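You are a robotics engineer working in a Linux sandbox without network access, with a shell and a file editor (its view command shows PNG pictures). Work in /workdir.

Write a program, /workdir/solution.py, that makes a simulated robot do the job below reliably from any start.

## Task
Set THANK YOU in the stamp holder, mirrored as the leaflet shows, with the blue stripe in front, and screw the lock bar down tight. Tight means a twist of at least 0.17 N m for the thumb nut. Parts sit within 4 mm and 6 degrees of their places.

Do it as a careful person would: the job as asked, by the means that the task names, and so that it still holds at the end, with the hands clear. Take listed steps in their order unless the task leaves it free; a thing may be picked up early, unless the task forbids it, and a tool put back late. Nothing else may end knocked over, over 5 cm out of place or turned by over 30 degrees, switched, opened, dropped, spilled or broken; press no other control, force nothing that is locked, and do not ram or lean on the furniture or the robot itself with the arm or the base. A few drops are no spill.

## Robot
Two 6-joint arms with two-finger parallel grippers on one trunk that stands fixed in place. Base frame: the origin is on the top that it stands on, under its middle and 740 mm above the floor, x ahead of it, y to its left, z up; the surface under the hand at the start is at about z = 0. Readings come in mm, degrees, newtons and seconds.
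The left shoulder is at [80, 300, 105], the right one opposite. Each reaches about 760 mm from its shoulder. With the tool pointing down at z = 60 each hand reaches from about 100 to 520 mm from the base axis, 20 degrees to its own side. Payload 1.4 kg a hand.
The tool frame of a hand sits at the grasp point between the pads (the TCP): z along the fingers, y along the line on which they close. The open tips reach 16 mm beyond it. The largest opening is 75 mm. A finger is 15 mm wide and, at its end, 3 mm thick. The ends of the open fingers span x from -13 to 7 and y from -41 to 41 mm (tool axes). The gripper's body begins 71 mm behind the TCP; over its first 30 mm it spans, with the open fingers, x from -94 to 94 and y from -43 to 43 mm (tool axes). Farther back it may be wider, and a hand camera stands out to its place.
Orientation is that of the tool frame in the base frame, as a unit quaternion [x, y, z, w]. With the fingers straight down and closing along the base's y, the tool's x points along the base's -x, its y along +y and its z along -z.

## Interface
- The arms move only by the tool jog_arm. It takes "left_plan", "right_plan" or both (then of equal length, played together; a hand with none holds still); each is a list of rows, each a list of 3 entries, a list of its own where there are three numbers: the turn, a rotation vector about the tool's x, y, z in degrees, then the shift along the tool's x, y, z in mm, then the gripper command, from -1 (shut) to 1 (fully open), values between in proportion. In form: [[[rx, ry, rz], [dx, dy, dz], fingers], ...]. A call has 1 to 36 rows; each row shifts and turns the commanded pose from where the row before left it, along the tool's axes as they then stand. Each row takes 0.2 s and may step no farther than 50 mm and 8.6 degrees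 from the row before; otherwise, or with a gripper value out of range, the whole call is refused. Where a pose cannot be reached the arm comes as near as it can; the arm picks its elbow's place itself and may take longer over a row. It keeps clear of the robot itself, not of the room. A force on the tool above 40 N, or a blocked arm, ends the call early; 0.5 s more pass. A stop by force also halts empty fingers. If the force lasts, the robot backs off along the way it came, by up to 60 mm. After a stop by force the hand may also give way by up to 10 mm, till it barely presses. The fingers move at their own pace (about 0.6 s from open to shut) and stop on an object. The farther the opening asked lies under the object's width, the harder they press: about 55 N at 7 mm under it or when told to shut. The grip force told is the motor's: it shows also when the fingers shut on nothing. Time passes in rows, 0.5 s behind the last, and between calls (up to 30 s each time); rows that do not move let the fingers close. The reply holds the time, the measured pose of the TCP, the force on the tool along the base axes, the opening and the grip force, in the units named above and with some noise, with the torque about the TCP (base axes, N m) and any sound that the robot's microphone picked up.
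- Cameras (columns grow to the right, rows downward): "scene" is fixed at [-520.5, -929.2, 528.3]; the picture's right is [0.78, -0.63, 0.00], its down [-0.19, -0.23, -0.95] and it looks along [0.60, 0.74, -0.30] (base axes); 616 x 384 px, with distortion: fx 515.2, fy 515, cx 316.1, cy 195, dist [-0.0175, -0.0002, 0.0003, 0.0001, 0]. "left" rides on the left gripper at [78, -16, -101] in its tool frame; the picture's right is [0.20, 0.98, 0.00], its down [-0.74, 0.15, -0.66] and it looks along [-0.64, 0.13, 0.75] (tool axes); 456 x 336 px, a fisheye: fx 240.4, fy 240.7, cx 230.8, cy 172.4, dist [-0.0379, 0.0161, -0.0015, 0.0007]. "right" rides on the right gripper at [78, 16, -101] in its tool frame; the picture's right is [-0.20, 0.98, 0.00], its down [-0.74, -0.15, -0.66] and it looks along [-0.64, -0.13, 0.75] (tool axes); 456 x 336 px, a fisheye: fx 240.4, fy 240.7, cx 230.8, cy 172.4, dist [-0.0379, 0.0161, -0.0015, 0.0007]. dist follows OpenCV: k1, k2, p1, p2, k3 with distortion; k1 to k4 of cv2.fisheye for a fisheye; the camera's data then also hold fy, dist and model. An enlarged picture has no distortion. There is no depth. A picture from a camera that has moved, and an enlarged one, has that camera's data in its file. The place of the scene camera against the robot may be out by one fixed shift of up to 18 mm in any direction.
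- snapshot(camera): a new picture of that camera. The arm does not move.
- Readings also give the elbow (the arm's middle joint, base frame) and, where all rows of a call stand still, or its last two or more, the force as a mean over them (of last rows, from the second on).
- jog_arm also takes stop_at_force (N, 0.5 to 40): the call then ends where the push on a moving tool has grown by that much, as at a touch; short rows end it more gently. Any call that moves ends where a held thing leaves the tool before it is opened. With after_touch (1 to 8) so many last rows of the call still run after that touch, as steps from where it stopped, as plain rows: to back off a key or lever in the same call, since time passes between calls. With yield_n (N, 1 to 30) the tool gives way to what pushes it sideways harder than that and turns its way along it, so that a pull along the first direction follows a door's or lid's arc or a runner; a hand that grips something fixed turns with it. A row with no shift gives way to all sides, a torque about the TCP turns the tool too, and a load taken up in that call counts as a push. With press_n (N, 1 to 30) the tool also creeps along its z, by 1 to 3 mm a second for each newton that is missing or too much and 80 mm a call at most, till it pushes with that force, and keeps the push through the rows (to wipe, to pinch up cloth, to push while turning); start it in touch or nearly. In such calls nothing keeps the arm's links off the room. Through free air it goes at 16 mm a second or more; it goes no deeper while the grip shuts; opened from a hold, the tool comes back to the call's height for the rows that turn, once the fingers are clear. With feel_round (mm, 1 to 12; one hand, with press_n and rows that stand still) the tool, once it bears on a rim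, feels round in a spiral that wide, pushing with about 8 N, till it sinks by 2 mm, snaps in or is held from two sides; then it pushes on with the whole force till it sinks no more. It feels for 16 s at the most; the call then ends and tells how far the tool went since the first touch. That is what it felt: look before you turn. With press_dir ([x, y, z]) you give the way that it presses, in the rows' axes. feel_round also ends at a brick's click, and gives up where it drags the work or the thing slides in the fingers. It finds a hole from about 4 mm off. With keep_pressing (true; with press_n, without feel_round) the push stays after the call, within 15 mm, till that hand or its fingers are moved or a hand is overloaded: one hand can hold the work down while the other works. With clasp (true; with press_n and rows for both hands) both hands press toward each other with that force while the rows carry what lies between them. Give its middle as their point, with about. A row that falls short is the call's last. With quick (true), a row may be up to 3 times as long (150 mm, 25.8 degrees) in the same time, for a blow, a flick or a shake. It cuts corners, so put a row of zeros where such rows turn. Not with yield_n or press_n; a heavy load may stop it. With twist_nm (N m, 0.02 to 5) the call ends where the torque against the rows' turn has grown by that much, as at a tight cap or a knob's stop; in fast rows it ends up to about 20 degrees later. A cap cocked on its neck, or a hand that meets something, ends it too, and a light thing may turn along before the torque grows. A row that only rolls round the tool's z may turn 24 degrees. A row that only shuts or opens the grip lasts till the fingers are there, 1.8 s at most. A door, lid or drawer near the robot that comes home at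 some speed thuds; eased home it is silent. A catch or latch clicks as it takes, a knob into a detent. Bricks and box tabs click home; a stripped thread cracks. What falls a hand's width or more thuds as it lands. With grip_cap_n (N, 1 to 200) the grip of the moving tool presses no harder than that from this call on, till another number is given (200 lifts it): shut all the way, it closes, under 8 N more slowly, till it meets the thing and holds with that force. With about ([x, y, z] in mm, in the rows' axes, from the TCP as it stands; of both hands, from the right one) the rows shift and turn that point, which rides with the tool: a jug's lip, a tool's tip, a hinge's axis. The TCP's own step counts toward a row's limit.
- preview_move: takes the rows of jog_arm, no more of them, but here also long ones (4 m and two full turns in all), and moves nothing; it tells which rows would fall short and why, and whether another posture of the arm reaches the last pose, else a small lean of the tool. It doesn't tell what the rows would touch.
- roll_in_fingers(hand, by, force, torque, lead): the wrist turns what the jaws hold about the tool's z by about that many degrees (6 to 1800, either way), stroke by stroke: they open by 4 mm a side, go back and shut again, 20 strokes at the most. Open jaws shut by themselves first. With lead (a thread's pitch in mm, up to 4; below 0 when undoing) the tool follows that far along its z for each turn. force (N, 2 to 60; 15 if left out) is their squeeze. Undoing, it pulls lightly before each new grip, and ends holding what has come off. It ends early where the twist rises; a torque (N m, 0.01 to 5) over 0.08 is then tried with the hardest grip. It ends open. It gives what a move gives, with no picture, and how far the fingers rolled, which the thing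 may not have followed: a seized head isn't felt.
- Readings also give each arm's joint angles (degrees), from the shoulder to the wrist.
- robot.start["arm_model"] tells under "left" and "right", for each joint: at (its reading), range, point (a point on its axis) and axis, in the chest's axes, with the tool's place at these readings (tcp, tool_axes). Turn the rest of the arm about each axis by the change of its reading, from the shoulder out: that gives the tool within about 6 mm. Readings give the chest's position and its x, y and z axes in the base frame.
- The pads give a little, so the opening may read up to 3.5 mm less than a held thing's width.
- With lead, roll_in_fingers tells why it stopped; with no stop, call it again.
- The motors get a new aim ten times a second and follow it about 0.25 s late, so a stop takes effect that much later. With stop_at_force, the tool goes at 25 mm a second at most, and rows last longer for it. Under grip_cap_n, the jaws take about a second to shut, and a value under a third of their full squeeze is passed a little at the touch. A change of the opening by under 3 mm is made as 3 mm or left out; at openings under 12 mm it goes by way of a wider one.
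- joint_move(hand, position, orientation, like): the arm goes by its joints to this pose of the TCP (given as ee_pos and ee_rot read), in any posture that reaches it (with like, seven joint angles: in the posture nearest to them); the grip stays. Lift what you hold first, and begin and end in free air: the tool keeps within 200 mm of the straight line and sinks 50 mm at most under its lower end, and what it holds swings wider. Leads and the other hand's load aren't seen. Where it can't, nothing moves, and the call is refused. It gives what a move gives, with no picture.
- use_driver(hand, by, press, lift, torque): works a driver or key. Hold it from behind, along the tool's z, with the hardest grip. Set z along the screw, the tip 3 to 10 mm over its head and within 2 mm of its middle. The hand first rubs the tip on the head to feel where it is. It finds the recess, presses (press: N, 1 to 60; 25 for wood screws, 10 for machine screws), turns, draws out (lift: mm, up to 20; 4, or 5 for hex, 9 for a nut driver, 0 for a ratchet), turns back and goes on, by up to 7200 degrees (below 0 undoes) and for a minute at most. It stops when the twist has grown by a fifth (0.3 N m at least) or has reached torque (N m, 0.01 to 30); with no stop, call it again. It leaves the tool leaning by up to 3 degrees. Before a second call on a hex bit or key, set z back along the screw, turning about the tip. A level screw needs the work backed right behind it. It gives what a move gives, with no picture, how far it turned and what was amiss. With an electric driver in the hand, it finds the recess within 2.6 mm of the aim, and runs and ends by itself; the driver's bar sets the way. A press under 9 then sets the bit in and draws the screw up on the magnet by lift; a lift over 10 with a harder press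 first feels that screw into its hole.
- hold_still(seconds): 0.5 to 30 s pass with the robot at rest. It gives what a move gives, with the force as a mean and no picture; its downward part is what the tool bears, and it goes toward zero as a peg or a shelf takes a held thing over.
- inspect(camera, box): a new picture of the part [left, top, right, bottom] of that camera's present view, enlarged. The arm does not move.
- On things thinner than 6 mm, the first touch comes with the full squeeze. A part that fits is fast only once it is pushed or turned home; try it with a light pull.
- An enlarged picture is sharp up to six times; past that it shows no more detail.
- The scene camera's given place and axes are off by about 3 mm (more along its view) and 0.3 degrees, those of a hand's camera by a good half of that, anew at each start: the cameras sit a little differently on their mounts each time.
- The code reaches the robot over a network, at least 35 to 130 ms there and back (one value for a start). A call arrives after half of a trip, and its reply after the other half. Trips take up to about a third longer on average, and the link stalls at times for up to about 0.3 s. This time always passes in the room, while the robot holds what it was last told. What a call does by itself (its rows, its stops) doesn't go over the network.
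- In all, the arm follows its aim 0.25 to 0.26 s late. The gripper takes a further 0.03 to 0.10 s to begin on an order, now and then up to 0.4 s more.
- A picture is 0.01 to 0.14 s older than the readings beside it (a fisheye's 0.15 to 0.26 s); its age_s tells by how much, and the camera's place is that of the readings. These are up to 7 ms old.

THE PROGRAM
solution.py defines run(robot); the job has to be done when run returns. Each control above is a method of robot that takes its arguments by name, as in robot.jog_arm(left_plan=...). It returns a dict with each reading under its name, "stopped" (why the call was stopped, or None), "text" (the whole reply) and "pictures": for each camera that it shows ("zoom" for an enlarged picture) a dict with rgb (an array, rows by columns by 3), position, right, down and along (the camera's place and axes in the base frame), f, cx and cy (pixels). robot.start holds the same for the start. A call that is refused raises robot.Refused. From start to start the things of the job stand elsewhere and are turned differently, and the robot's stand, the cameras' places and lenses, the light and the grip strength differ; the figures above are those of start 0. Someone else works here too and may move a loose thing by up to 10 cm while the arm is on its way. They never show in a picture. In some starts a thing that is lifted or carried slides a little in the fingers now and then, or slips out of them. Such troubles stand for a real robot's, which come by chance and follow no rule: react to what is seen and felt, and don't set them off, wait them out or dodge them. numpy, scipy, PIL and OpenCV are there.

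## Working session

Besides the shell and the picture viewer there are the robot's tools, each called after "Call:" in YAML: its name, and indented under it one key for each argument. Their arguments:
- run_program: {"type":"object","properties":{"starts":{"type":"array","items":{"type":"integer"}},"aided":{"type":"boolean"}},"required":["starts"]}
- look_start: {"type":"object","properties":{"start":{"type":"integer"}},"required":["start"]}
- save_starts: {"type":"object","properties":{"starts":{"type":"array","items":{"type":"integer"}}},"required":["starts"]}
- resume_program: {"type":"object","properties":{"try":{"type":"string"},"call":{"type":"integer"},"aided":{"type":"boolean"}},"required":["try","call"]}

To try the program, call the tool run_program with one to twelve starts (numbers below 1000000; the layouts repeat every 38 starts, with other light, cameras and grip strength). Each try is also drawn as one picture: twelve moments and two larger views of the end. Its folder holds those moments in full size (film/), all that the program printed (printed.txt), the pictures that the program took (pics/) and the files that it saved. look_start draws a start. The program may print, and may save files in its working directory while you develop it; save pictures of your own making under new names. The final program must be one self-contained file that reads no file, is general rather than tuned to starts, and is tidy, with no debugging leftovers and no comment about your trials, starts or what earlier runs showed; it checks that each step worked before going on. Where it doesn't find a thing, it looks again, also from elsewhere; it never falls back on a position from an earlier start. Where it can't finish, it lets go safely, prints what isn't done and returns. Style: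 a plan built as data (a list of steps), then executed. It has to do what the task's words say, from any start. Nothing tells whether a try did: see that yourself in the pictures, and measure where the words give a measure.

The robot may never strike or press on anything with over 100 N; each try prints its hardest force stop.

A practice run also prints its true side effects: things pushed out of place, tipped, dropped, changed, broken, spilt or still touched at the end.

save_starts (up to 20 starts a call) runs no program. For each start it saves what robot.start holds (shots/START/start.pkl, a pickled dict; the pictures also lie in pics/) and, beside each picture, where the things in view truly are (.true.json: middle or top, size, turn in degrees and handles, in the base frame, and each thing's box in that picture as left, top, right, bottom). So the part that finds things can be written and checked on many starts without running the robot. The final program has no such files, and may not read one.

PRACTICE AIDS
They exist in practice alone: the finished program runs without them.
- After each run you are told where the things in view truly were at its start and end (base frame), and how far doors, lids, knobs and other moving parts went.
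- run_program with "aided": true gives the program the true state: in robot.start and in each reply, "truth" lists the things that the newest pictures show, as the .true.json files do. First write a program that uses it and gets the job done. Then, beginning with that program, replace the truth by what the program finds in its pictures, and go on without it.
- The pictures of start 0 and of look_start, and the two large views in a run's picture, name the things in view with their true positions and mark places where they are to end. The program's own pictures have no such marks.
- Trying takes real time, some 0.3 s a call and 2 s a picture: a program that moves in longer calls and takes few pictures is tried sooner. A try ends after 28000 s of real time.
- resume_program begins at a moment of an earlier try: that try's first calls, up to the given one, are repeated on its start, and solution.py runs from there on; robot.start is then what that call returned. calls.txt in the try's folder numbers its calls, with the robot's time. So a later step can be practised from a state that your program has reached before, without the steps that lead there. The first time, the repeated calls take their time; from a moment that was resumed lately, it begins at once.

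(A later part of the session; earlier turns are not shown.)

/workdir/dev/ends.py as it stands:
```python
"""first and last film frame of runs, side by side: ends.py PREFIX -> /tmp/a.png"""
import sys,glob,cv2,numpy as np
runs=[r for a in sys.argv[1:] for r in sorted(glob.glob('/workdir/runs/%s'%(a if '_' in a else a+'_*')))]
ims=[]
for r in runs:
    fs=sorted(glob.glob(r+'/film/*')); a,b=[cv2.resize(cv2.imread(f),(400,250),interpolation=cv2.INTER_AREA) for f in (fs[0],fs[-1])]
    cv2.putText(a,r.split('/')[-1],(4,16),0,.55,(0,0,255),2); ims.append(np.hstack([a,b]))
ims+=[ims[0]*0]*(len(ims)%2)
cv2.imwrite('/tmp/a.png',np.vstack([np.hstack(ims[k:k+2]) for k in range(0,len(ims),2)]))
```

Call:
run_program:
  starts: [86,142,118,120,122,124,126,128,130,131,133,135]
  aided: true

```text
start 86: the program ran to its end; ended at 2245 s after 1175 calls; force stops 0; side effects: none; picture: runs/050_start86/film.png
truly, at the start (base frame, mm): stamp holder middle [333.0, -20.0, 21.0], turned -87.0 degrees; letter t block middle [448.0, 111.0, 17.0], turned 113.0 degrees; letter h block middle [162.0, 263.0, 17.0], turned 116.0 degrees; letter a block middle [225.0, -65.0, 17.0], turned 49.0 degrees; letter n block middle [139.0, -67.0, 17.0], turned -86.0 degrees; letter k block middle [288.0, 135.0, 17.0], turned -82.0 degrees; heart block middle [458.0, 189.0, 17.0], turned -2.0 degrees; letter y block middle [164.0, -186.0, 17.0], turned 58.0 degrees; letter o block middle [325.0, -211.0, 17.0], turned 177.0 degrees; letter u block middle [174.0, 27.0, 17.0], turned 129.0 degrees; heart block middle [109.0, 134.0, 17.0], turned 160.0 degrees; lock bar middle [454.0, -73.0, 6.0], turned -96.0 degrees; thumb nut middle [380.0, -164.0, 7.0], turned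 62.0 degrees; thumb nut middle [275.0, -246.0, 7.0], turned 57.0 degrees; letter e block middle [325.0, -295.0, 17.0], turned -87.0 degrees; letter v block middle [325.0, 215.0, 17.0], turned -89.0 degrees
truly, at the end (base frame, mm): stamp holder middle [333.0, -20.0, 21.0], turned -87.0 degrees; letter t block middle [360.0, -59.0, 29.0], turned -87.0 degrees; letter h block middle [359.0, -39.0, 29.0], turned -87.0 degrees; letter a block middle [358.0, -19.0, 29.0], turned -87.0 degrees; letter n block middle [357.0, 1.0, 29.0], turned -87.0 degrees; letter k block middle [356.0, 21.0, 29.0], turned -87.0 degrees; heart block middle [317.0, -62.0, 29.0], turned -87.0 degrees; letter y block middle [316.0, -42.0, 29.0], turned -87.0 degrees; letter o block middle [315.0, -22.0, 29.0], turned -87.0 degrees; letter u block middle [313.0, -1.0, 29.0], turned -87.0 degrees; heart block middle [312.0, 19.0, 29.0], turned -86.0 degrees; lock bar middle [336.0, -20.0, 24.0], turned -87.0 degrees; thumb nut middle [332.0, 50.0, 36.0], turned 72.0 degrees; thumb nut middle [340.0, -90.0, 36.0], turned -21.0 degrees; pink mailer middle [112.0, 640.0, 2.0], turned -90.0 degrees; pink mailer left outer wall middle [112.0, 765.0, 2.0], turned to -0.0 degrees (shut 90.0, open 0.0)
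truly, parts that move: pink mailer back wall turns from 90 (shut) to 0 (open) degrees: -0 at the start, -0 to -0 on the way, -0 at the end; pink mailer right back ear turns from 90 (shut) to 0 (open) degrees: 0 at the start, 0 to 0 on the way, 0 at the end; pink mailer right lid wing turns from 90 (shut) to 0 (open) degrees: 0 at the start, 0 to 0 on the way, 0 at the end; pink mailer right inner wall turns from 90 (shut) to 0 (open) degrees: 0 at the start, 0 to 0 on the way, 0 at the end; pink mailer left outer wall turns from 90 (shut) to 0 (open) degrees: -0 at the start, -0 to -0 on the way, -0 at the end
THANK YOU is set and the lock bar is tight.

start 142: the program ran to its end; ended at 1933 s after 984 calls; force stops 0; side effects: none; picture: runs/050_start142/film.png
truly, at the start (base frame, mm): stamp holder middle [321.0, 482.0, 21.0], turned 85.0 degrees; letter t block middle [218.0, 424.0, 17.0], turned 149.0 degrees; letter h block middle [385.0, 669.0, 17.0], turned 44.0 degrees; letter a block middle [223.0, 118.0, 17.0], turned 91.0 degrees; letter n block middle [217.0, 701.0, 17.0], turned -7.0 degrees; letter k block middle [188.0, 655.0, 17.0], turned 73.0 degrees; heart block middle [46.0, 678.0, 17.0], turned -106.0 degrees; letter y block middle [259.0, 342.0, 17.0], turned -92.0 degrees; letter o block middle [231.0, 476.0, 17.0], turned 143.0 degrees; letter u block middle [296.0, 625.0, 17.0], turned 16.0 degrees; heart block middle [63.0, 620.0, 17.0], turned -37.0 degrees; lock bar middle [426.0, 445.0, 6.0], turned -96.0 degrees; thumb nut middle [192.0, 368.0, 7.0], turned 49.0 degrees; thumb nut middle [328.0, 302.0, 7.0], turned 8.0 degrees; letter v block middle [275.0, 715.0, 17.0], turned -89.0 degrees; lantern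 post middle [385.0, -77.0, 80.0], turned -90.0 degrees
truly, at the end (base frame, mm): stamp holder middle [314.0, 485.0, 21.0], turned -88.0 degrees; letter t block middle [341.0, 446.0, 29.0], turned -88.0 degrees; letter h block middle [340.0, 465.0, 29.0], turned 92.0 degrees; letter a block middle [339.0, 485.0, 29.0], turned -88.0 degrees; letter n block middle [338.0, 505.0, 29.0], turned 92.0 degrees; letter k block middle [338.0, 526.0, 29.0], turned -88.0 degrees; heart block middle [294.0, 524.0, 29.0], turned -88.0 degrees; letter y block middle [297.0, 464.0, 29.0], turned -88.0 degrees; letter o block middle [296.0, 484.0, 29.0], turned -88.0 degrees; letter u block middle [295.0, 504.0, 29.0], turned -88.0 degrees; heart block middle [298.0, 444.0, 29.0], turned -88.0 degrees; lock bar middle [317.0, 485.0, 24.0], turned -88.0 degrees; thumb nut middle [315.0, 555.0, 36.0], turned -90.0 degrees; thumb nut middle [320.0, 415.0, 36.0], turned -94.0 degrees; letter v block middle [275.0, 715.0, 17.0], turned -89.0 degrees; pink mailer right lid wing middle [242.0, 1035.0, 2.0], turned to 0.0 degrees (shut 90.0, open 0.0)
truly, parts that move: pink mailer right inner wall turns from 90 (shut) to 0 (open) degrees: 0 at the start, 0 to 0 on the way, 0 at the end; pink mailer right lid wing turns from 90 (shut) to 0 (open) degrees: 0 at the start, 0 to 0 on the way, 0 at the end
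THANK YOU is set and the lock bar is tight.

start 118: the program ran to its end; ended at 2511 s after 1282 calls; force stops 0; side effects: none; picture: runs/050_start118/film.png
truly, at the start (base frame, mm): stamp holder middle [294.0, 5.0, 21.0], turned -93.0 degrees; letter t block middle [151.0, 45.0, 17.0], turned 79.0 degrees; letter h block middle [269.0, 207.0, 17.0], turned 90.0 degrees; letter a block middle [277.0, -135.0, 17.0], turned -134.0 degrees; letter n block middle [352.0, 257.0, 17.0], turned -15.0 degrees; letter k block middle [104.0, -62.0, 17.0], turned -28.0 degrees; heart block middle [248.0, 129.0, 17.0], turned 78.0 degrees; letter y block middle [309.0, -190.0, 17.0], turned 132.0 degrees; letter o block middle [378.0, -225.0, 17.0], turned -36.0 degrees; letter u block middle [154.0, 85.0, 17.0], turned -177.0 degrees; heart block middle [138.0, 174.0, 17.0], turned 25.0 degrees; lock bar middle [404.0, 51.0, 6.0], turned 69.0 degrees; thumb nut middle [203.0, 81.0, 7.0], turned 142.0 degrees; thumb nut middle [159.0, -80.0, 7.0], turned -24.0 degrees; lantern post middle [385.0, -383.0, 80.0], turned 90.0 degrees; lantern post middle [385.0, -431.0, 80.0], turned 90.0 degrees
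truly, at the end (base frame, mm): stamp holder middle [294.0, 5.0, 21.0], turned -92.0 degrees; letter t block middle [317.0, -37.0, 29.0], turned -93.0 degrees; letter h block middle [318.0, -15.0, 29.0], turned 88.0 degrees; letter a block middle [319.0, 5.0, 29.0], turned -92.0 degrees; letter n block middle [320.0, 25.0, 29.0], turned -92.0 degrees; letter k block middle [321.0, 45.0, 29.0], turned -92.0 degrees; heart block middle [274.0, -35.0, 29.0], turned -92.0 degrees; letter y block middle [275.0, -15.0, 29.0], turned -92.0 degrees; letter o block middle [276.0, 6.0, 29.0], turned 87.0 degrees; letter u block middle [277.0, 26.0, 29.0], turned -93.0 degrees; heart block middle [277.0, 46.0, 29.0], turned -93.0 degrees; lock bar middle [297.0, 5.0, 24.0], turned 88.0 degrees; thumb nut middle [300.0, 75.0, 36.0], turned 33.0 degrees; thumb nut middle [294.0, -65.0, 36.0], turned -156.0 degrees; pink mailer back wall middle [153.0, 690.0, 2.0], turned to -0.0 degrees (shut 90.0, open 0.0); pink mailer middle [62.0, 690.0, 2.0], turned -90.0 degrees
truly, parts that move: pink mailer back wall turns from 90 (shut) to 0 (open) degrees: -0 at the start, -0 to -0 on the way, -0 at the end; pink mailer right lid wing turns from 90 (shut) to 0 (open) degrees: 0 at the start, 0 to 0 on the way, 0 at the end; pink mailer right back ear turns from 90 (shut) to 0 (open) degrees: 0 at the start, 0 to 0 on the way, 0 at the end; pink mailer tuck flap turns from 90 (shut) to 0 (open) degrees: -0 at the start, -0 to -0 on the way, -0 at the end
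THANK YOU is set and the lock bar is tight.

start 120: the program ran to its end; ended at 2974 s after 1554 calls; force stops 0; side effects: none; picture: runs/050_start120/film.png
truly, at the start (base frame, mm): stamp holder middle [258.0, 47.0, 21.0], turned -89.0 degrees; letter t block middle [0.0, -124.0, 17.0], turned 81.0 degrees; letter h block middle [149.0, 14.0, 17.0], turned -124.0 degrees; letter a block middle [300.0, -125.0, 17.0], turned -64.0 degrees; heart block middle [203.0, 336.0, 17.0], turned 75.0 degrees; letter y block middle [135.0, 66.0, 17.0], turned 124.0 degrees; letter o block middle [99.0, -46.0, 17.0], turned 161.0 degrees; letter u block middle [210.0, 170.0, 17.0], turned -158.0 degrees; heart block middle [387.0, 148.0, 17.0], turned -153.0 degrees; lock bar middle [373.0, 22.0, 6.0], turned -103.0 degrees; thumb nut middle [316.0, -198.0, 7.0], turned -121.0 degrees; lantern post middle [335.0, -383.0, 80.0], turned 90.0 degrees; lantern post middle [335.0, -431.0, 80.0], turned 90.0 degrees; letter v block middle [225.0, 265.0, 17.0], turned -89.0 degrees; lantern post middle [335.0, -479.0, 80.0], turned 0.0 degrees; post holder middle [335.0, -455.0, 10.0], turned -90.0 degrees
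truly, at the end (base frame, mm): stamp holder middle [258.0, 47.0, 21.0], turned -88.0 degrees; letter t block middle [284.0, 7.0, 29.0], turned -88.0 degrees; letter h block middle [284.0, 27.0, 29.0], turned -88.0 degrees; letter a block middle [283.0, 47.0, 29.0], turned -88.0 degrees; letter n block middle [283.0, 67.0, 29.0], turned 92.0 degrees; letter k block middle [282.0, 88.0, 29.0], turned -88.0 degrees; heart block middle [239.0, 86.0, 29.0], turned -88.0 degrees; letter y block middle [240.0, 25.0, 29.0], turned -88.0 degrees; letter o block middle [240.0, 45.0, 29.0], turned -89.0 degrees; letter u block middle [239.0, 66.0, 29.0], turned -88.0 degrees; heart block middle [241.0, 5.0, 29.0], turned -88.0 degrees; lock bar middle [261.0, 47.0, 24.0], turned -89.0 degrees; thumb nut middle [263.0, -23.0, 36.0], turned -104.0 degrees; thumb nut middle [259.0, 117.0, 36.0], turned -8.0 degrees; pink mailer back wall middle [103.0, 690.0, 2.0], turned to -0.0 degrees (shut 90.0, open 0.0); pink mailer lid middle [191.0, 690.0, 2.0], turned to -0.0 degrees (shut 90.0, open 0.0)
truly, parts that move: pink mailer back wall turns from 90 (shut) to 0 (open) degrees: -0 at the start, -0 to -0 on the way, -0 at the end; pink mailer lid turns from 90 (shut) to 0 (open) degrees: -0 at the start, -0 to -0 on the way, -0 at the end; pink mailer right back ear turns from 90 (shut) to 0 (open) degrees: 0 at the start, 0 to 0 on the way, 0 at the end; pink mailer right lid wing turns from 90 (shut) to 0 (open) degrees: 0 at the start, 0 to 0 on the way, 0 at the end; pink mailer tuck flap turns from 90 (shut) to 0 (open) degrees: -0 at the start, -0 to -0 on the way, -0 at the end
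THANK YOU is set and the lock bar is tight.

start 122: the program ran to its end; ended at 2307 s after 1168 calls; force stops 0; side effects: none; picture: runs/050_start122/film.png
truly, at the start (base frame, mm): stamp holder middle [292.0, -26.0, 21.0], turned -100.0 degrees; letter t block middle [170.0, -18.0, 17.0], turned 173.0 degrees; letter h block middle [107.0, -130.0, 17.0], turned -31.0 degrees; letter a block middle [244.0, -208.0, 17.0], turned 91.0 degrees; letter n block middle [125.0, -72.0, 17.0], turned 117.0 degrees; letter k block middle [189.0, -68.0, 17.0], turned -37.0 degrees; heart block middle [78.0, -23.0, 17.0], turned 135.0 degrees; letter y block middle [288.0, -165.0, 17.0], turned 174.0 degrees; letter o block middle [196.0, -122.0, 17.0], turned 79.0 degrees; letter u block middle [373.0, 125.0, 17.0], turned 15.0 degrees; heart block middle [283.0, 173.0, 17.0], turned -50.0 degrees; lock bar middle [414.0, -139.0, 6.0], turned -99.0 degrees; thumb nut middle [198.0, 76.0, 7.0], turned 71.0 degrees; thumb nut middle [329.0, -352.0, 7.0], turned 60.0 degrees; lantern post middle [385.0, -433.0, 80.0], turned 90.0 degrees; letter e block middle [275.0, -295.0, 17.0], turned -87.0 degrees
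truly, at the end (base frame, mm): stamp holder middle [291.0, -25.0, 21.0], turned -100.0 degrees; letter t block middle [309.0, -70.0, 29.0], turned -100.0 degrees; letter h block middle [313.0, -50.0, 29.0], turned -100.0 degrees; letter a block middle [316.0, -30.0, 29.0], turned -98.0 degrees; letter n block middle [320.0, -10.0, 29.0], turned 80.0 degrees; letter k block middle [323.0, 10.0, 29.0], turned -100.0 degrees; heart block middle [267.0, -62.0, 29.0], turned -100.0 degrees; letter y block middle [270.0, -43.0, 29.0], turned -100.0 degrees; letter o block middle [273.0, -23.0, 29.0], turned 80.0 degrees; letter u block middle [277.0, -3.0, 29.0], turned -100.0 degrees; heart block middle [280.0, 17.0, 29.0], turned -100.0 degrees; lock bar middle [295.0, -26.0, 24.0], turned -100.0 degrees; thumb nut middle [283.0, -95.0, 36.0], turned -46.0 degrees; thumb nut middle [307.0, 43.0, 36.0], turned -178.0 degrees; pink mailer back wall middle [153.0, 640.0, 2.0], turned to -0.0 degrees (shut 90.0, open 0.0); doily panel middle [235.0, -575.0, 59.0], turned 0.0 degrees
truly, parts that move: pink mailer back wall turns from 90 (shut) to 0 (open) degrees: -0 at the start, -0 to -0 on the way, -0 at the end; pink mailer right lid wing turns from 90 (shut) to 0 (open) degrees: 0 at the start, 0 to 0 on the way, 0 at the end; pink mailer lid turns from 90 (shut) to 0 (open) degrees: -0 at the start, -0 to -0 on the way, -0 at the end
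THANK YOU is set and the lock bar is tight.

start 124: the program ran to its end; ended at 2333 s after 1296 calls; force stops 0; side effects: none; picture: runs/050_start124/film.png
truly, at the start (base frame, mm): stamp holder middle [333.0, -20.0, 21.0], turned -87.0 degrees; letter t block middle [448.0, 111.0, 17.0], turned 113.0 degrees; letter h block middle [162.0, 263.0, 17.0], turned 116.0 degrees; letter a block middle [225.0, -65.0, 17.0], turned 49.0 degrees; letter n block middle [139.0, -67.0, 17.0], turned -86.0 degrees; letter k block middle [288.0, 135.0, 17.0], turned -82.0 degrees; heart block middle [458.0, 189.0, 17.0], turned -2.0 degrees; letter y block middle [164.0, -186.0, 17.0], turned 58.0 degrees; letter o block middle [325.0, -211.0, 17.0], turned 177.0 degrees; letter u block middle [174.0, 27.0, 17.0], turned 129.0 degrees; heart block middle [109.0, 134.0, 17.0], turned 160.0 degrees; lock bar middle [454.0, -73.0, 6.0], turned -96.0 degrees; thumb nut middle [380.0, -164.0, 7.0], turned 62.0 degrees; thumb nut middle [275.0, -246.0, 7.0], turned 57.0 degrees; letter e block middle [325.0, -295.0, 17.0], turned -87.0 degrees; letter v block middle [325.0, 215.0, 17.0], turned -89.0 degrees
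truly, at the end (base frame, mm): stamp holder middle [333.0, -20.0, 21.0], turned -87.0 degrees; letter t block middle [361.0, -59.0, 29.0], turned -87.0 degrees; letter h block middle [359.0, -39.0, 29.0], turned -87.0 degrees; letter a block middle [359.0, -19.0, 29.0], turned -87.0 degrees; letter n block middle [357.0, 1.0, 29.0], turned -87.0 degrees; letter k block middle [356.0, 21.0, 29.0], turned -87.0 degrees; heart block middle [318.0, -62.0, 29.0], turned -87.0 degrees; letter y block middle [317.0, -42.0, 29.0], turned -87.0 degrees; letter o block middle [319.0, -21.0, 28.0], turned -87.0 degrees; letter u block middle [314.0, 0.0, 29.0], turned -87.0 degrees; heart block middle [313.0, 20.0, 29.0], turned -87.0 degrees; lock bar middle [454.0, -73.0, 6.0], turned -96.0 degrees; thumb nut middle [380.0, -164.0, 7.0], turned 62.0 degrees; thumb nut middle [275.0, -246.0, 7.0], turned 57.0 degrees; pink mailer middle [112.0, 640.0, 2.0], turned -90.0 degrees; pink mailer left outer wall middle [112.0, 765.0, 2.0], turned to -0.0 degrees (shut 90.0, open 0.0)
truly, parts that move: pink mailer back wall turns from 90 (shut) to 0 (open) degrees: -0 at the start, -0 to -0 on the way, -0 at the end; pink mailer right back ear turns from 90 (shut) to 0 (open) degrees: 0 at the start, 0 to 0 on the way, 0 at the end; pink mailer right lid wing turns from 90 (shut) to 0 (open) degrees: 0 at the start, 0 to 0 on the way, 0 at the end; pink mailer left outer wall turns from 90 (shut) to 0 (open) degrees: -0 at the start, -0 to -0 on the way, -0 at the end; pink mailer right inner wall turns from 90 (shut) to 0 (open) degrees: 0 at the start, 0 to 0 on the way, 0 at the end
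Not done: check both rows and put the lock bar on; get the lock bar down onto the rib; put the right

start 126: the program ran to its end; ended at 1923 s after 1002 calls; force stops 0; side effects: none; picture: runs/050_start126/film.png
truly, at the start (base frame, mm): stamp holder middle [352.0, 41.0, 21.0], turned -98.0 degrees; letter t block middle [434.0, -82.0, 17.0], turned 98.0 degrees; letter h block middle [256.0, 168.0, 17.0], turned 8.0 degrees; letter a block middle [173.0, -105.0, 17.0], turned 105.0 degrees; letter n block middle [466.0, 187.0, 17.0], turned -47.0 degrees; letter k block middle [290.0, -93.0, 17.0], turned -175.0 degrees; heart block middle [173.0, 56.0, 17.0], turned 94.0 degrees; letter y block middle [332.0, -192.0, 17.0], turned 28.0 degrees; letter o block middle [413.0, -230.0, 17.0], turned -158.0 degrees; letter u block middle [232.0, 69.0, 17.0], turned -37.0 degrees; heart block middle [408.0, 174.0, 17.0], turned 160.0 degrees; lock bar middle [475.0, 41.0, 6.0], turned 97.0 degrees; thumb nut middle [285.0, -150.0, 7.0], turned 90.0 degrees; thumb nut middle [208.0, -54.0, 7.0], turned 129.0 degrees; lantern post middle [435.0, -383.0, 80.0], turned 90.0 degrees; letter v block middle [325.0, 265.0, 17.0], turned -89.0 degrees
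truly, at the end (base frame, mm): stamp holder middle [352.0, 41.0, 21.0], turned -98.0 degrees; letter t block middle [371.0, -3.0, 29.0], turned -98.0 degrees; letter h block middle [374.0, 17.0, 29.0], turned -98.0 degrees; letter a block middle [377.0, 37.0, 29.0], turned -99.0 degrees; letter n block middle [380.0, 57.0, 29.0], turned -99.0 degrees; letter k block middle [383.0, 77.0, 29.0], turned -98.0 degrees; heart block middle [340.0, 83.0, 29.0], turned -98.0 degrees; letter y block middle [331.0, 23.0, 29.0], turned -98.0 degrees; letter o block middle [334.0, 43.0, 29.0], turned -98.0 degrees; letter u block middle [337.0, 63.0, 29.0], turned -98.0 degrees; heart block middle [328.0, 3.0, 29.0], turned -98.0 degrees; lock bar middle [356.0, 41.0, 24.0], turned 82.0 degrees; thumb nut middle [346.0, -29.0, 36.0], turned -127.0 degrees; thumb nut middle [366.0, 110.0, 36.0], turned 14.0 degrees; pink mailer middle [112.0, 690.0, 2.0], turned -90.0 degrees; pink mailer back wall middle [203.0, 690.0, 2.0], turned to -0.0 degrees (shut 90.0, open 0.0)
truly, parts that move: pink mailer back wall turns from 90 (shut) to 0 (open) degrees: -0 at the start, -0 to -0 on the way, -0 at the end; pink mailer right outer wall turns from 90 (shut) to 0 (open) degrees: -0 at the start, -0 to -0 on the way, -0 at the end; pink mailer right lid wing turns from 90 (shut) to 0 (open) degrees: 0 at the start, 0 to 0 on the way, 0 at the end; pink mailer right back ear turns from 90 (shut) to 0 (open) degrees: 0 at the start, 0 to 0 on the way, 0 at the end; pink mailer right inner wall turns from 90 (shut) to 0 (open) degrees: 0 at the start, 0 to 0 on the way, 0 at the end
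THANK YOU is set and the lock bar is tight.

start 128: the program ran to its end; ended at 2377 s after 1146 calls; force stops 1, the hardest at 40 N; side effects: none; picture: runs/050_start128/film.png
truly, at the start (base frame, mm): stamp holder middle [236.0, 10.0, 21.0], turned -90.0 degrees; letter t block middle [267.0, -121.0, 17.0], turned -160.0 degrees; letter h block middle [126.0, 139.0, 17.0], turned -150.0 degrees; letter a block middle [290.0, -169.0, 17.0], turned 106.0 degrees; letter n block middle [278.0, 248.0, 17.0], turned 66.0 degrees; letter k block middle [235.0, 308.0, 17.0], turned -176.0 degrees; heart block middle [381.0, 227.0, 17.0], turned -96.0 degrees; letter y block middle [389.0, -161.0, 17.0], turned -135.0 degrees; letter o block middle [83.0, -77.0, 17.0], turned -123.0 degrees; letter u block middle [179.0, 163.0, 17.0], turned 0.0 degrees; heart block middle [172.0, -168.0, 17.0], turned -123.0 degrees; lock bar middle [355.0, -20.0, 6.0], turned -81.0 degrees; thumb nut middle [381.0, 108.0, 7.0], turned 144.0 degrees; thumb nut middle [206.0, -115.0, 7.0], turned 63.0 degrees; lantern post middle [335.0, -383.0, 80.0], turned 90.0 degrees; lantern post middle [335.0, -431.0, 80.0], turned 90.0 degrees
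truly, at the end (base frame, mm): stamp holder middle [237.0, 10.0, 21.0], turned -90.0 degrees; letter t block middle [262.0, -31.0, 29.0], turned -90.0 degrees; letter h block middle [262.0, -11.0, 29.0], turned -90.0 degrees; letter a block middle [262.0, 10.0, 29.0], turned -90.0 degrees; letter n block middle [262.0, 30.0, 29.0], turned -90.0 degrees; letter k block middle [262.0, 50.0, 29.0], turned -90.0 degrees; heart block middle [219.0, 50.0, 29.0], turned -90.0 degrees; letter y block middle [218.0, -11.0, 29.0], turned -90.0 degrees; letter o block middle [218.0, 10.0, 29.0], turned -90.0 degrees; letter u block middle [219.0, 30.0, 29.0], turned -90.0 degrees; heart block middle [218.0, -31.0, 29.0], turned -90.0 degrees; lock bar middle [241.0, 10.0, 24.0], turned -90.0 degrees; thumb nut middle [241.0, 80.0, 36.0], turned -99.0 degrees; thumb nut middle [240.0, -60.0, 36.0], turned -40.0 degrees; pink mailer back wall middle [103.0, 690.0, 2.0], turned to -0.0 degrees (shut 90.0, open 0.0); pink mailer lid middle [191.0, 690.0, 2.0], turned to -0.0 degrees (shut 90.0, open 0.0)
truly, parts that move: pink mailer back wall turns from 90 (shut) to 0 (open) degrees: -0 at the start, -0 to -0 on the way, -0 at the end; pink mailer lid turns from 90 (shut) to 0 (open) degrees: -0 at the start, -0 to -0 on the way, -0 at the end; pink mailer right lid wing turns from 90 (shut) to 0 (open) degrees: 0 at the start, 0 to 0 on the way, 0 at the end
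THANK YOU is set and the lock bar is tight.

start 130: the program ran to its end; ended at 1827 s after 921 calls; force stops 0; side effects: none; picture: runs/050_start130/film.png
truly, at the start (base frame, mm): stamp holder middle [345.0, 94.0, 21.0], turned -91.0 degrees; letter t block middle [262.0, 164.0, 17.0], turned 118.0 degrees; letter h block middle [177.0, 60.0, 17.0], turned -13.0 degrees; letter a block middle [138.0, -28.0, 17.0], turned 149.0 degrees; letter n block middle [287.0, 227.0, 17.0], turned -103.0 degrees; letter k block middle [336.0, 259.0, 17.0], turned 126.0 degrees; heart block middle [227.0, 289.0, 17.0], turned 90.0 degrees; letter y block middle [260.0, -31.0, 17.0], turned -139.0 degrees; letter o block middle [208.0, -44.0, 17.0], turned -113.0 degrees; letter u block middle [123.0, 135.0, 17.0], turned 125.0 degrees; heart block middle [493.0, 46.0, 17.0], turned 148.0 degrees; lock bar middle [450.0, 164.0, 6.0], turned -67.0 degrees; thumb nut middle [177.0, 161.0, 7.0], turned -100.0 degrees; thumb nut middle [487.0, -99.0, 7.0], turned 16.0 degrees; letter v block middle [325.0, 315.0, 17.0], turned -89.0 degrees; letter e block middle [325.0, -195.0, 17.0], turned -87.0 degrees
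truly, at the end (base frame, mm): stamp holder middle [345.0, 94.0, 21.0], turned -91.0 degrees; letter t block middle [370.0, 53.0, 29.0], turned -91.0 degrees; letter h block middle [370.0, 73.0, 29.0], turned -91.0 degrees; letter a block middle [370.0, 93.0, 29.0], turned -91.0 degrees; letter n block middle [371.0, 113.0, 29.0], turned 89.0 degrees; letter k block middle [371.0, 134.0, 29.0], turned -91.0 degrees; heart block middle [327.0, 134.0, 29.0], turned -91.0 degrees; letter y block middle [327.0, 74.0, 29.0], turned -91.0 degrees; letter o block middle [327.0, 94.0, 29.0], turned -91.0 degrees; letter u block middle [327.0, 114.0, 29.0], turned -91.0 degrees; heart block middle [326.0, 54.0, 29.0], turned -91.0 degrees; lock bar middle [349.0, 94.0, 24.0], turned -91.0 degrees; thumb nut middle [348.0, 24.0, 36.0], turned 156.0 degrees; thumb nut middle [349.0, 164.0, 36.0], turned 94.0 degrees; pink mailer right outer wall middle [112.0, 615.0, 2.0], turned to -0.0 degrees (shut 90.0, open 0.0); pink mailer middle [112.0, 740.0, 2.0], turned -90.0 degrees
truly, parts that move: pink mailer right outer wall turns from 90 (shut) to 0 (open) degrees: -0 at the start, -0 to -0 on the way, -0 at the end; pink mailer right back ear turns from 90 (shut) to 0 (open) degrees: 0 at the start, 0 to 0 on the way, 0 at the end; pink mailer right inner wall turns from 90 (shut) to 0 (open) degrees: 0 at the start, 0 to 0 on the way, 0 at the end; pink mailer right lid wing turns from 90 (shut) to 0 (open) degrees: 0 at the start, 0 to 0 on the way, 0 at the end
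THANK YOU is set and the lock bar is tight.

start 131: the program ran to its end; ended at 1792 s after 902 calls; force stops 0; side effects: none; picture: runs/050_start131/film.png
truly, at the start (base frame, mm): stamp holder middle [341.0, 32.0, 21.0], turned -92.0 degrees; letter t block middle [462.0, 137.0, 17.0], turned -118.0 degrees; letter h block middle [321.0, 210.0, 17.0], turned -43.0 degrees; letter a block middle [484.0, -121.0, 17.0], turned -135.0 degrees; letter n block middle [290.0, 305.0, 17.0], turned -171.0 degrees; letter k block middle [265.0, 207.0, 17.0], turned 47.0 degrees; heart block middle [57.0, 159.0, 17.0], turned 124.0 degrees; letter y block middle [244.0, -21.0, 17.0], turned 156.0 degrees; letter o block middle [149.0, -107.0, 17.0], turned 39.0 degrees; letter u block middle [268.0, -129.0, 17.0], turned -163.0 degrees; heart block middle [463.0, 241.0, 17.0], turned -132.0 degrees; lock bar middle [466.0, -16.0, 6.0], turned -125.0 degrees; thumb nut middle [142.0, 2.0, 7.0], turned 59.0 degrees; thumb nut middle [410.0, -280.0, 7.0], turned 51.0 degrees; lantern post middle [435.0, -383.0, 80.0], turned 90.0 degrees; letter v block middle [325.0, 265.0, 17.0], turned -89.0 degrees
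truly, at the end (base frame, mm): stamp holder middle [340.0, 32.0, 21.0], turned -91.0 degrees; letter t block middle [365.0, -9.0, 29.0], turned -91.0 degrees; letter h block middle [365.0, 11.0, 29.0], turned -91.0 degrees; letter a block middle [366.0, 31.0, 29.0], turned -91.0 degrees; letter n block middle [366.0, 51.0, 29.0], turned 89.0 degrees; letter k block middle [367.0, 71.0, 29.0], turned -91.0 degrees; heart block middle [323.0, 72.0, 29.0], turned -91.0 degrees; letter y block middle [322.0, 12.0, 29.0], turned -91.0 degrees; letter o block middle [323.0, 32.0, 29.0], turned 89.0 degrees; letter u block middle [323.0, 52.0, 29.0], turned -91.0 degrees; heart block middle [321.0, -8.0, 29.0], turned -91.0 degrees; lock bar middle [344.0, 31.0, 24.0], turned -91.0 degrees; thumb nut middle [345.0, 102.0, 36.0], turned -80.0 degrees; thumb nut middle [342.0, -38.0, 36.0], turned -32.0 degrees; pink mailer middle [112.0, 690.0, 2.0], turned -90.0 degrees; pink mailer back wall middle [203.0, 690.0, 2.0], turned to -0.0 degrees (shut 90.0, open 0.0)
truly, parts that move: pink mailer back wall turns from 90 (shut) to 0 (open) degrees: -0 at the start, -0 to -0 on the way, -0 at the end; pink mailer right back ear turns from 90 (shut) to 0 (open) degrees: 0 at the start, 0 to 0 on the way, 0 at the end; pink mailer right outer wall turns from 90 (shut) to 0 (open) degrees: -0 at the start, -0 to -0 on the way, -0 at the end; pink mailer right lid wing turns from 90 (shut) to 0 (open) degrees: 0 at the start, 0 to 0 on the way, 0 at the end; pink mailer right inner wall turns from 90 (shut) to 0 (open) degrees: 0 at the start, 0 to 0 on the way, 0 at the end
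THANK YOU is set and the lock bar is tight.

start 133: the program ran to its end; ended at 1991 s after 1012 calls; force stops 0; side effects: none; picture: runs/050_start133/film.png
truly, at the start (base frame, mm): stamp holder middle [227.0, 4.0, 21.0], turned -90.0 degrees; letter t block middle [47.0, 92.0, 17.0], turned -95.0 degrees; letter h block middle [323.0, 213.0, 17.0], turned -177.0 degrees; letter a block middle [88.0, -34.0, 17.0], turned 56.0 degrees; letter n block middle [233.0, 192.0, 17.0], turned 160.0 degrees; letter k block middle [377.0, 143.0, 17.0], turned -172.0 degrees; heart block middle [142.0, 128.0, 17.0], turned 26.0 degrees; letter y block middle [228.0, -137.0, 17.0], turned -36.0 degrees; letter o block middle [364.0, -210.0, 17.0], turned -178.0 degrees; letter u block middle [125.0, 32.0, 17.0], turned -19.0 degrees; heart block middle [87.0, -113.0, 17.0], turned 108.0 degrees; lock bar middle [360.0, -26.0, 6.0], turned -52.0 degrees; thumb nut middle [115.0, -171.0, 7.0], turned 116.0 degrees; thumb nut middle [296.0, -152.0, 7.0], turned -90.0 degrees; lantern post middle [335.0, -383.0, 80.0], turned 90.0 degrees; lantern post middle [335.0, -431.0, 80.0], turned 90.0 degrees
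truly, at the end (base frame, mm): stamp holder middle [226.0, 4.0, 21.0], turned -90.0 degrees; letter t block middle [252.0, -36.0, 29.0], turned -90.0 degrees; letter h block middle [251.0, -16.0, 29.0], turned 90.0 degrees; letter a block middle [251.0, 4.0, 29.0], turned -90.0 degrees; letter n block middle [251.0, 24.0, 29.0], turned 90.0 degrees; letter k block middle [251.0, 44.0, 29.0], turned -90.0 degrees; heart block middle [208.0, -36.0, 29.0], turned -90.0 degrees; letter y block middle [208.0, -16.0, 29.0], turned -90.0 degrees; letter o block middle [208.0, 4.0, 29.0], turned -90.0 degrees; letter u block middle [208.0, 24.0, 29.0], turned -90.0 degrees; heart block middle [208.0, 44.0, 29.0], turned -90.0 degrees; lock bar middle [230.0, 4.0, 24.0], turned -90.0 degrees; thumb nut middle [229.0, 74.0, 36.0], turned -46.0 degrees; thumb nut middle [230.0, -66.0, 36.0], turned 45.0 degrees; pink mailer back wall middle [103.0, 690.0, 2.0], turned to -0.0 degrees (shut 90.0, open 0.0); pink mailer lid middle [191.0, 690.0, 2.0], turned to -0.0 degrees (shut 90.0, open 0.0)
truly, parts that move: pink mailer right lid wing turns from 90 (shut) to 0 (open) degrees: 0 at the start, 0 to 0 on the way, 0 at the end; pink mailer back wall turns from 90 (shut) to 0 (open) degrees: -0 at the start, -0 to -0 on the way, -0 at the end; pink mailer lid turns from 90 (shut) to 0 (open) degrees: -0 at the start, -0 to -0 on the way, -0 at the end
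THANK YOU is set and the lock bar is tight.

start 135: the program ran to its end; ended at 1814 s after 953 calls; force stops 0; side effects: none; picture: runs/050_start135/film.png
truly, at the start (base frame, mm): stamp holder middle [286.0, -40.0, 21.0], turned -90.0 degrees; letter t block middle [431.0, 91.0, 17.0], turned -140.0 degrees; letter h block middle [171.0, -64.0, 17.0], turned -17.0 degrees; letter a block middle [324.0, 99.0, 17.0], turned 23.0 degrees; letter n block middle [360.0, -9.0, 17.0], turned 179.0 degrees; letter k block middle [55.0, 154.0, 17.0], turned -73.0 degrees; heart block middle [173.0, -137.0, 17.0], turned 44.0 degrees; letter y block middle [102.0, -41.0, 17.0], turned -139.0 degrees; letter o block middle [177.0, 80.0, 17.0], turned 22.0 degrees; heart block middle [178.0, 8.0, 17.0], turned 0.0 degrees; lock bar middle [429.0, -76.0, 6.0], turned -70.0 degrees; thumb nut middle [248.0, 102.0, 7.0], turned 164.0 degrees; thumb nut middle [127.0, -126.0, 7.0], turned -83.0 degrees; lantern post middle [385.0, -433.0, 80.0], turned 90.0 degrees; letter e block middle [275.0, -295.0, 17.0], turned -87.0 degrees; letter v block middle [275.0, 215.0, 17.0], turned -89.0 degrees
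truly, at the end (base frame, mm): stamp holder middle [287.0, -40.0, 21.0], turned -90.0 degrees; letter t block middle [312.0, -81.0, 29.0], turned -90.0 degrees; letter h block middle [312.0, -61.0, 29.0], turned -90.0 degrees; letter a block middle [312.0, -41.0, 29.0], turned -90.0 degrees; letter n block middle [312.0, -20.0, 29.0], turned 90.0 degrees; letter k block middle [312.0, 0.0, 29.0], turned -90.0 degrees; heart block middle [269.0, 0.0, 29.0], turned -90.0 degrees; letter y block middle [269.0, -61.0, 29.0], turned -91.0 degrees; letter o block middle [269.0, -40.0, 29.0], turned 90.0 degrees; letter u block middle [269.0, -20.0, 29.0], turned -90.0 degrees; heart block middle [268.0, -81.0, 29.0], turned -90.0 degrees; lock bar middle [290.0, -40.0, 24.0], turned 90.0 degrees; thumb nut middle [290.0, -110.0, 36.0], turned 87.0 degrees; thumb nut middle [291.0, 30.0, 36.0], turned -153.0 degrees; doily panel middle [235.0, -575.0, 59.0], turned 0.0 degrees; pink mailer middle [62.0, 640.0, 2.0], turned -90.0 degrees
truly, parts that move: pink mailer back wall turns from 90 (shut) to 0 (open) degrees: -0 at the start, -0 to -0 on the way, -0 at the end; pink mailer right back ear turns from 90 (shut) to 0 (open) degrees: 0 at the start, 0 to 0 on the way, 0 at the end
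THANK YOU is set and the lock bar is tight.
```

```bash
cd /workdir; ls runs | tail -15; grep -l BUG runs/050_*/out.txt; grep -h SURVEY runs/050_*/out.txt | cut -c1-200
```

```text
049_start89
049_start91
049_start98
050_start118
050_start120
050_start122
050_start124
050_start126
050_start128
050_start130
050_start131
050_start133
050_start135
050_start142
050_start86
```

```bash
cd /workdir; cat dev/brief.sh; cat dev/x_knock.py | head -60; wc -l dev/parts/*.py dev/prog.py; diff dev/prog.py dev/versions/v050.py && echo same
```

```text
F='^ *[0-9]+ +[0-9]+ +(holder|load|at|measure|slid|find_holder|twist|part|took|blocks|stroke)'
for d in "$@"; do echo "#### $d"; grep -v -E "$F" $d/out.txt | grep -E "RECOVER|NOT|^[a-z]|#|worked|CRAMP|SEARCH|blocked" | grep -v RECOVER | cut -c1-130 | uniq | head -${N:-14}; done
"""dev: normal job, prints the survey's weights, and knocks one seated block over before the bar (starts in KNOCK)"""
import numpy as np,os,re
import prog as P
KNOCK={86:('K',-1),118:('T',-1),120:('A',-1),122:('heart',-1),124:('O',-1),126:('K',1),128:('Y',1),130:('H',1)}
def script(R):
    start=int(re.search(r'start(\d+)',os.getcwd())[1]); todo=[KNOCK[start]] if start in KNOCK else []
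    survey,rows=P.Job.survey,P.Job.check_rows
    def surveying(job):
        survey(job); print('SURVEY',' '.join('%s%.1f'%(t.shape.name,t.weight) for t in sorted(job.table.loose,key=lambda t:t.weight)))
    def knocking(job):
        if todo:
            name,way=todo.pop(); b=[t for t in job.table.fitted if t.shape.name==name][-1]; x,y=b.place[:2,3]; s=np.sign(y)*way
            at=lambda yaw,dy=0,z=38:job.holder@P.tool_down(x+(3*np.sign(x) if abs(x)>30 else 0),y+dy,z+P.TIP,yaw)
            arm,yaw,_=job.best_stroke(at,[(1,a,a) for a in (0,180)]); arm.opening=0
            job.travel(arm,arm.joints_near(at(yaw,-20*s,65))); job.eyes.see_holder(arm)
            arm.ease(at(yaw,-20*s,50),at(yaw,-20*s,37),step=4); arm.slide(at(yaw,22*s,39),speed=.5); job.rise(arm); arm.snapshot()
            print('KNOCKED',name,' '.join(R.J['tr'](n) for n in 'T H A N K Y O U heart'.split()))
        return rows(job)
    P.Job.survey,P.Job.check_rows=surveying,knocking
    P.run(R)
   193 dev/parts/10_geometry.py
   256 dev/parts/20_view.py
   208 dev/parts/30_shapes.py
   221 dev/parts/40_find.py
    77 dev/parts/45_stray.py
    88 dev/parts/50_calibration.py
   266 dev/parts/60_arm.py
   129 dev/parts/70_table.py
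   202 dev/parts/75_plan.py
   222 dev/parts/80_look.py
   638 dev/parts/85_job.py
    51 dev/parts/90_run.py
  2573 dev/prog.py
  5124 total
same
```

```bash
cd /workdir; ls runs/050_start128; grep -h SURVEY runs/050_*/*.txt | cut -c1-200; grep -l BUG runs/050_*/*.txt; N=10 sh dev/brief.sh runs/050_*; grep -n -i "stop" runs/050_start128/out.txt | head -20
```

```text
calls.txt
film
film.png
log.pkl
out.txt
pics
printed.txt
solution.py
#### runs/050_start118
 246  353 NOT THERE A
 246  353 SEARCH A [ 263.8 -133.9]
check both rows and put the lock bar on: T not seen to sit in the pocket
 597  974 SEARCH T [304.4 -34.8]
check both rows and put the lock bar on: the grip missed it
 686 1140 SEARCH T [293.5 -34.2]
 795 1352 SEARCH T [ 335. -125.]
 827 1421 SEARCH T [ 335. -125.]
#### runs/050_start120
check both rows and put the lock bar on: A not seen to sit in the pocket
 611 1006 SEARCH A [280.8  51. ]
 713 1207 SEARCH A [310. -75.]
 767 1316 SEARCH A [ 260. -100.]
check both rows and put the lock bar on: N not seen to sit in the pocket
 878 1505 SEARCH N [280.4  69.4]
check both rows and put the lock bar on: out of reach
 977 1704 SEARCH N [283.5  71.2]
1082 1906 SEARCH N [335. 150.]
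1175 2075   blocked 30 31
#### runs/050_start122
 423  720   blocked 0 2
 423  720   CRAMPED
check both rows and put the lock bar on: heart not seen to sit in the pocket
 556  968 SEARCH heart [276.3  13.2]
 653 1156 SEARCH heart [210.  25.]
 705 1252 SEARCH heart [285. 125.]
   #846 jog_arm: stopped in row 5 (right hand): the held thing left the tool; the commanded pose is now the measured one
put the left nut on: stopped in row 5 (right hand): the held thing left the tool; the commanded pose is now the measured one
 850 1535 SEARCH nut [ 322.6 -359.3]
#### runs/050_start124
 266  397 NOT THERE A
check both rows and put the lock bar on: O not seen to sit in the pocket
 628 1088 SEARCH O [322.4 -17.3]
check both rows and put the lock bar on: the grip missed it
 723 1268 SEARCH O [330.8 -19.4]
check both rows and put the lock bar on: the grip missed it
 824 1459 SEARCH O [329.6 -19.7]
check both rows and put the lock bar on: the grip missed it
 913 1620 SEARCH O [330.2 -19.2]
check both rows and put the lock bar on: the grip missed it
#### runs/050_start126
set N: it is not there any more
 289  439 NOT THERE N
#### runs/050_start128
 646 1175  worked 73.0 TRUE bar[0 -0 24 y0 t0]
 669 1240  worked -73.0 TRUE bar[0 -0 24 y0 t0]
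   #676 jog_arm: stopped in row 25 (left hand): the force on the tool passed its limit at 40 N (the readings are from after the st
get the lock bar down onto the rib: stopped in row 25 (left hand): the force on the tool passed its limit at 40 N (the readings ar
 706 1327  worked 73.0 TRUE bar[0 -0 24 y0 t0]
put the right nut on: the grip missed it
 781 1494 NOT THERE nut
#### runs/050_start130
 150  194 NOT THERE T
   #393 jog_arm: stopped in row 6 (left hand): the held thing left the tool; the commanded pose is now the measured one
set U: stopped in row 6 (left hand): the held thing left the tool; the commanded pose is now the measured one
 397  652 SEARCH U [116.7 137.3]
#### runs/050_start131
 309  495 NOT THERE Y
 309  495 SEARCH Y [244.5 -18.8]
#### runs/050_start133
 150  163   blocked 21 31
 246  341   blocked 0 2
 246  341   CRAMPED
set K: the fingers did not get round it
#### runs/050_start135
 295  440   blocked 0 2
 295  440   CRAMPED
set K: the fingers did not get round it
 301  449   blocked 30 31
   #584 jog_arm: stopped in row 6 (right hand): the held thing left the tool; the commanded pose is now the measured one
put the right nut on: stopped in row 6 (right hand): the held thing left the tool; the commanded pose is now the measured one
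 588  988 SEARCH nut [ 133.  -128.1]
 640 1070 SEARCH nut [ 360. -175.]
#### runs/050_start142
 666 1151  worked 73.0 TRUE bar[1 -1 24 y0 t0]
#### runs/050_start86
 178  228 NOT THERE T
check both rows and put the lock bar on: K not seen to sit in the pocket
 624 1048 SEARCH K [362.5  21. ]
 724 1238 SEARCH K [335. 100.]
 749 1280 SEARCH K [335. 100.]
249:   #676 jog_arm: stopped in row 25 (left hand): the force on the tool passed its limit at 40 N (the readings are from after the stop); the commanded pose is now the measured one
250:get the lock bar down onto the rib: stopped in row 25 (left hand): the force on the tool passed its limit at 40 N (the readings are from after the stop); the commanded pose is now the measured one
```

```bash
cd /workdir; python dev/ends.py 050
```

```text
(no output)
```

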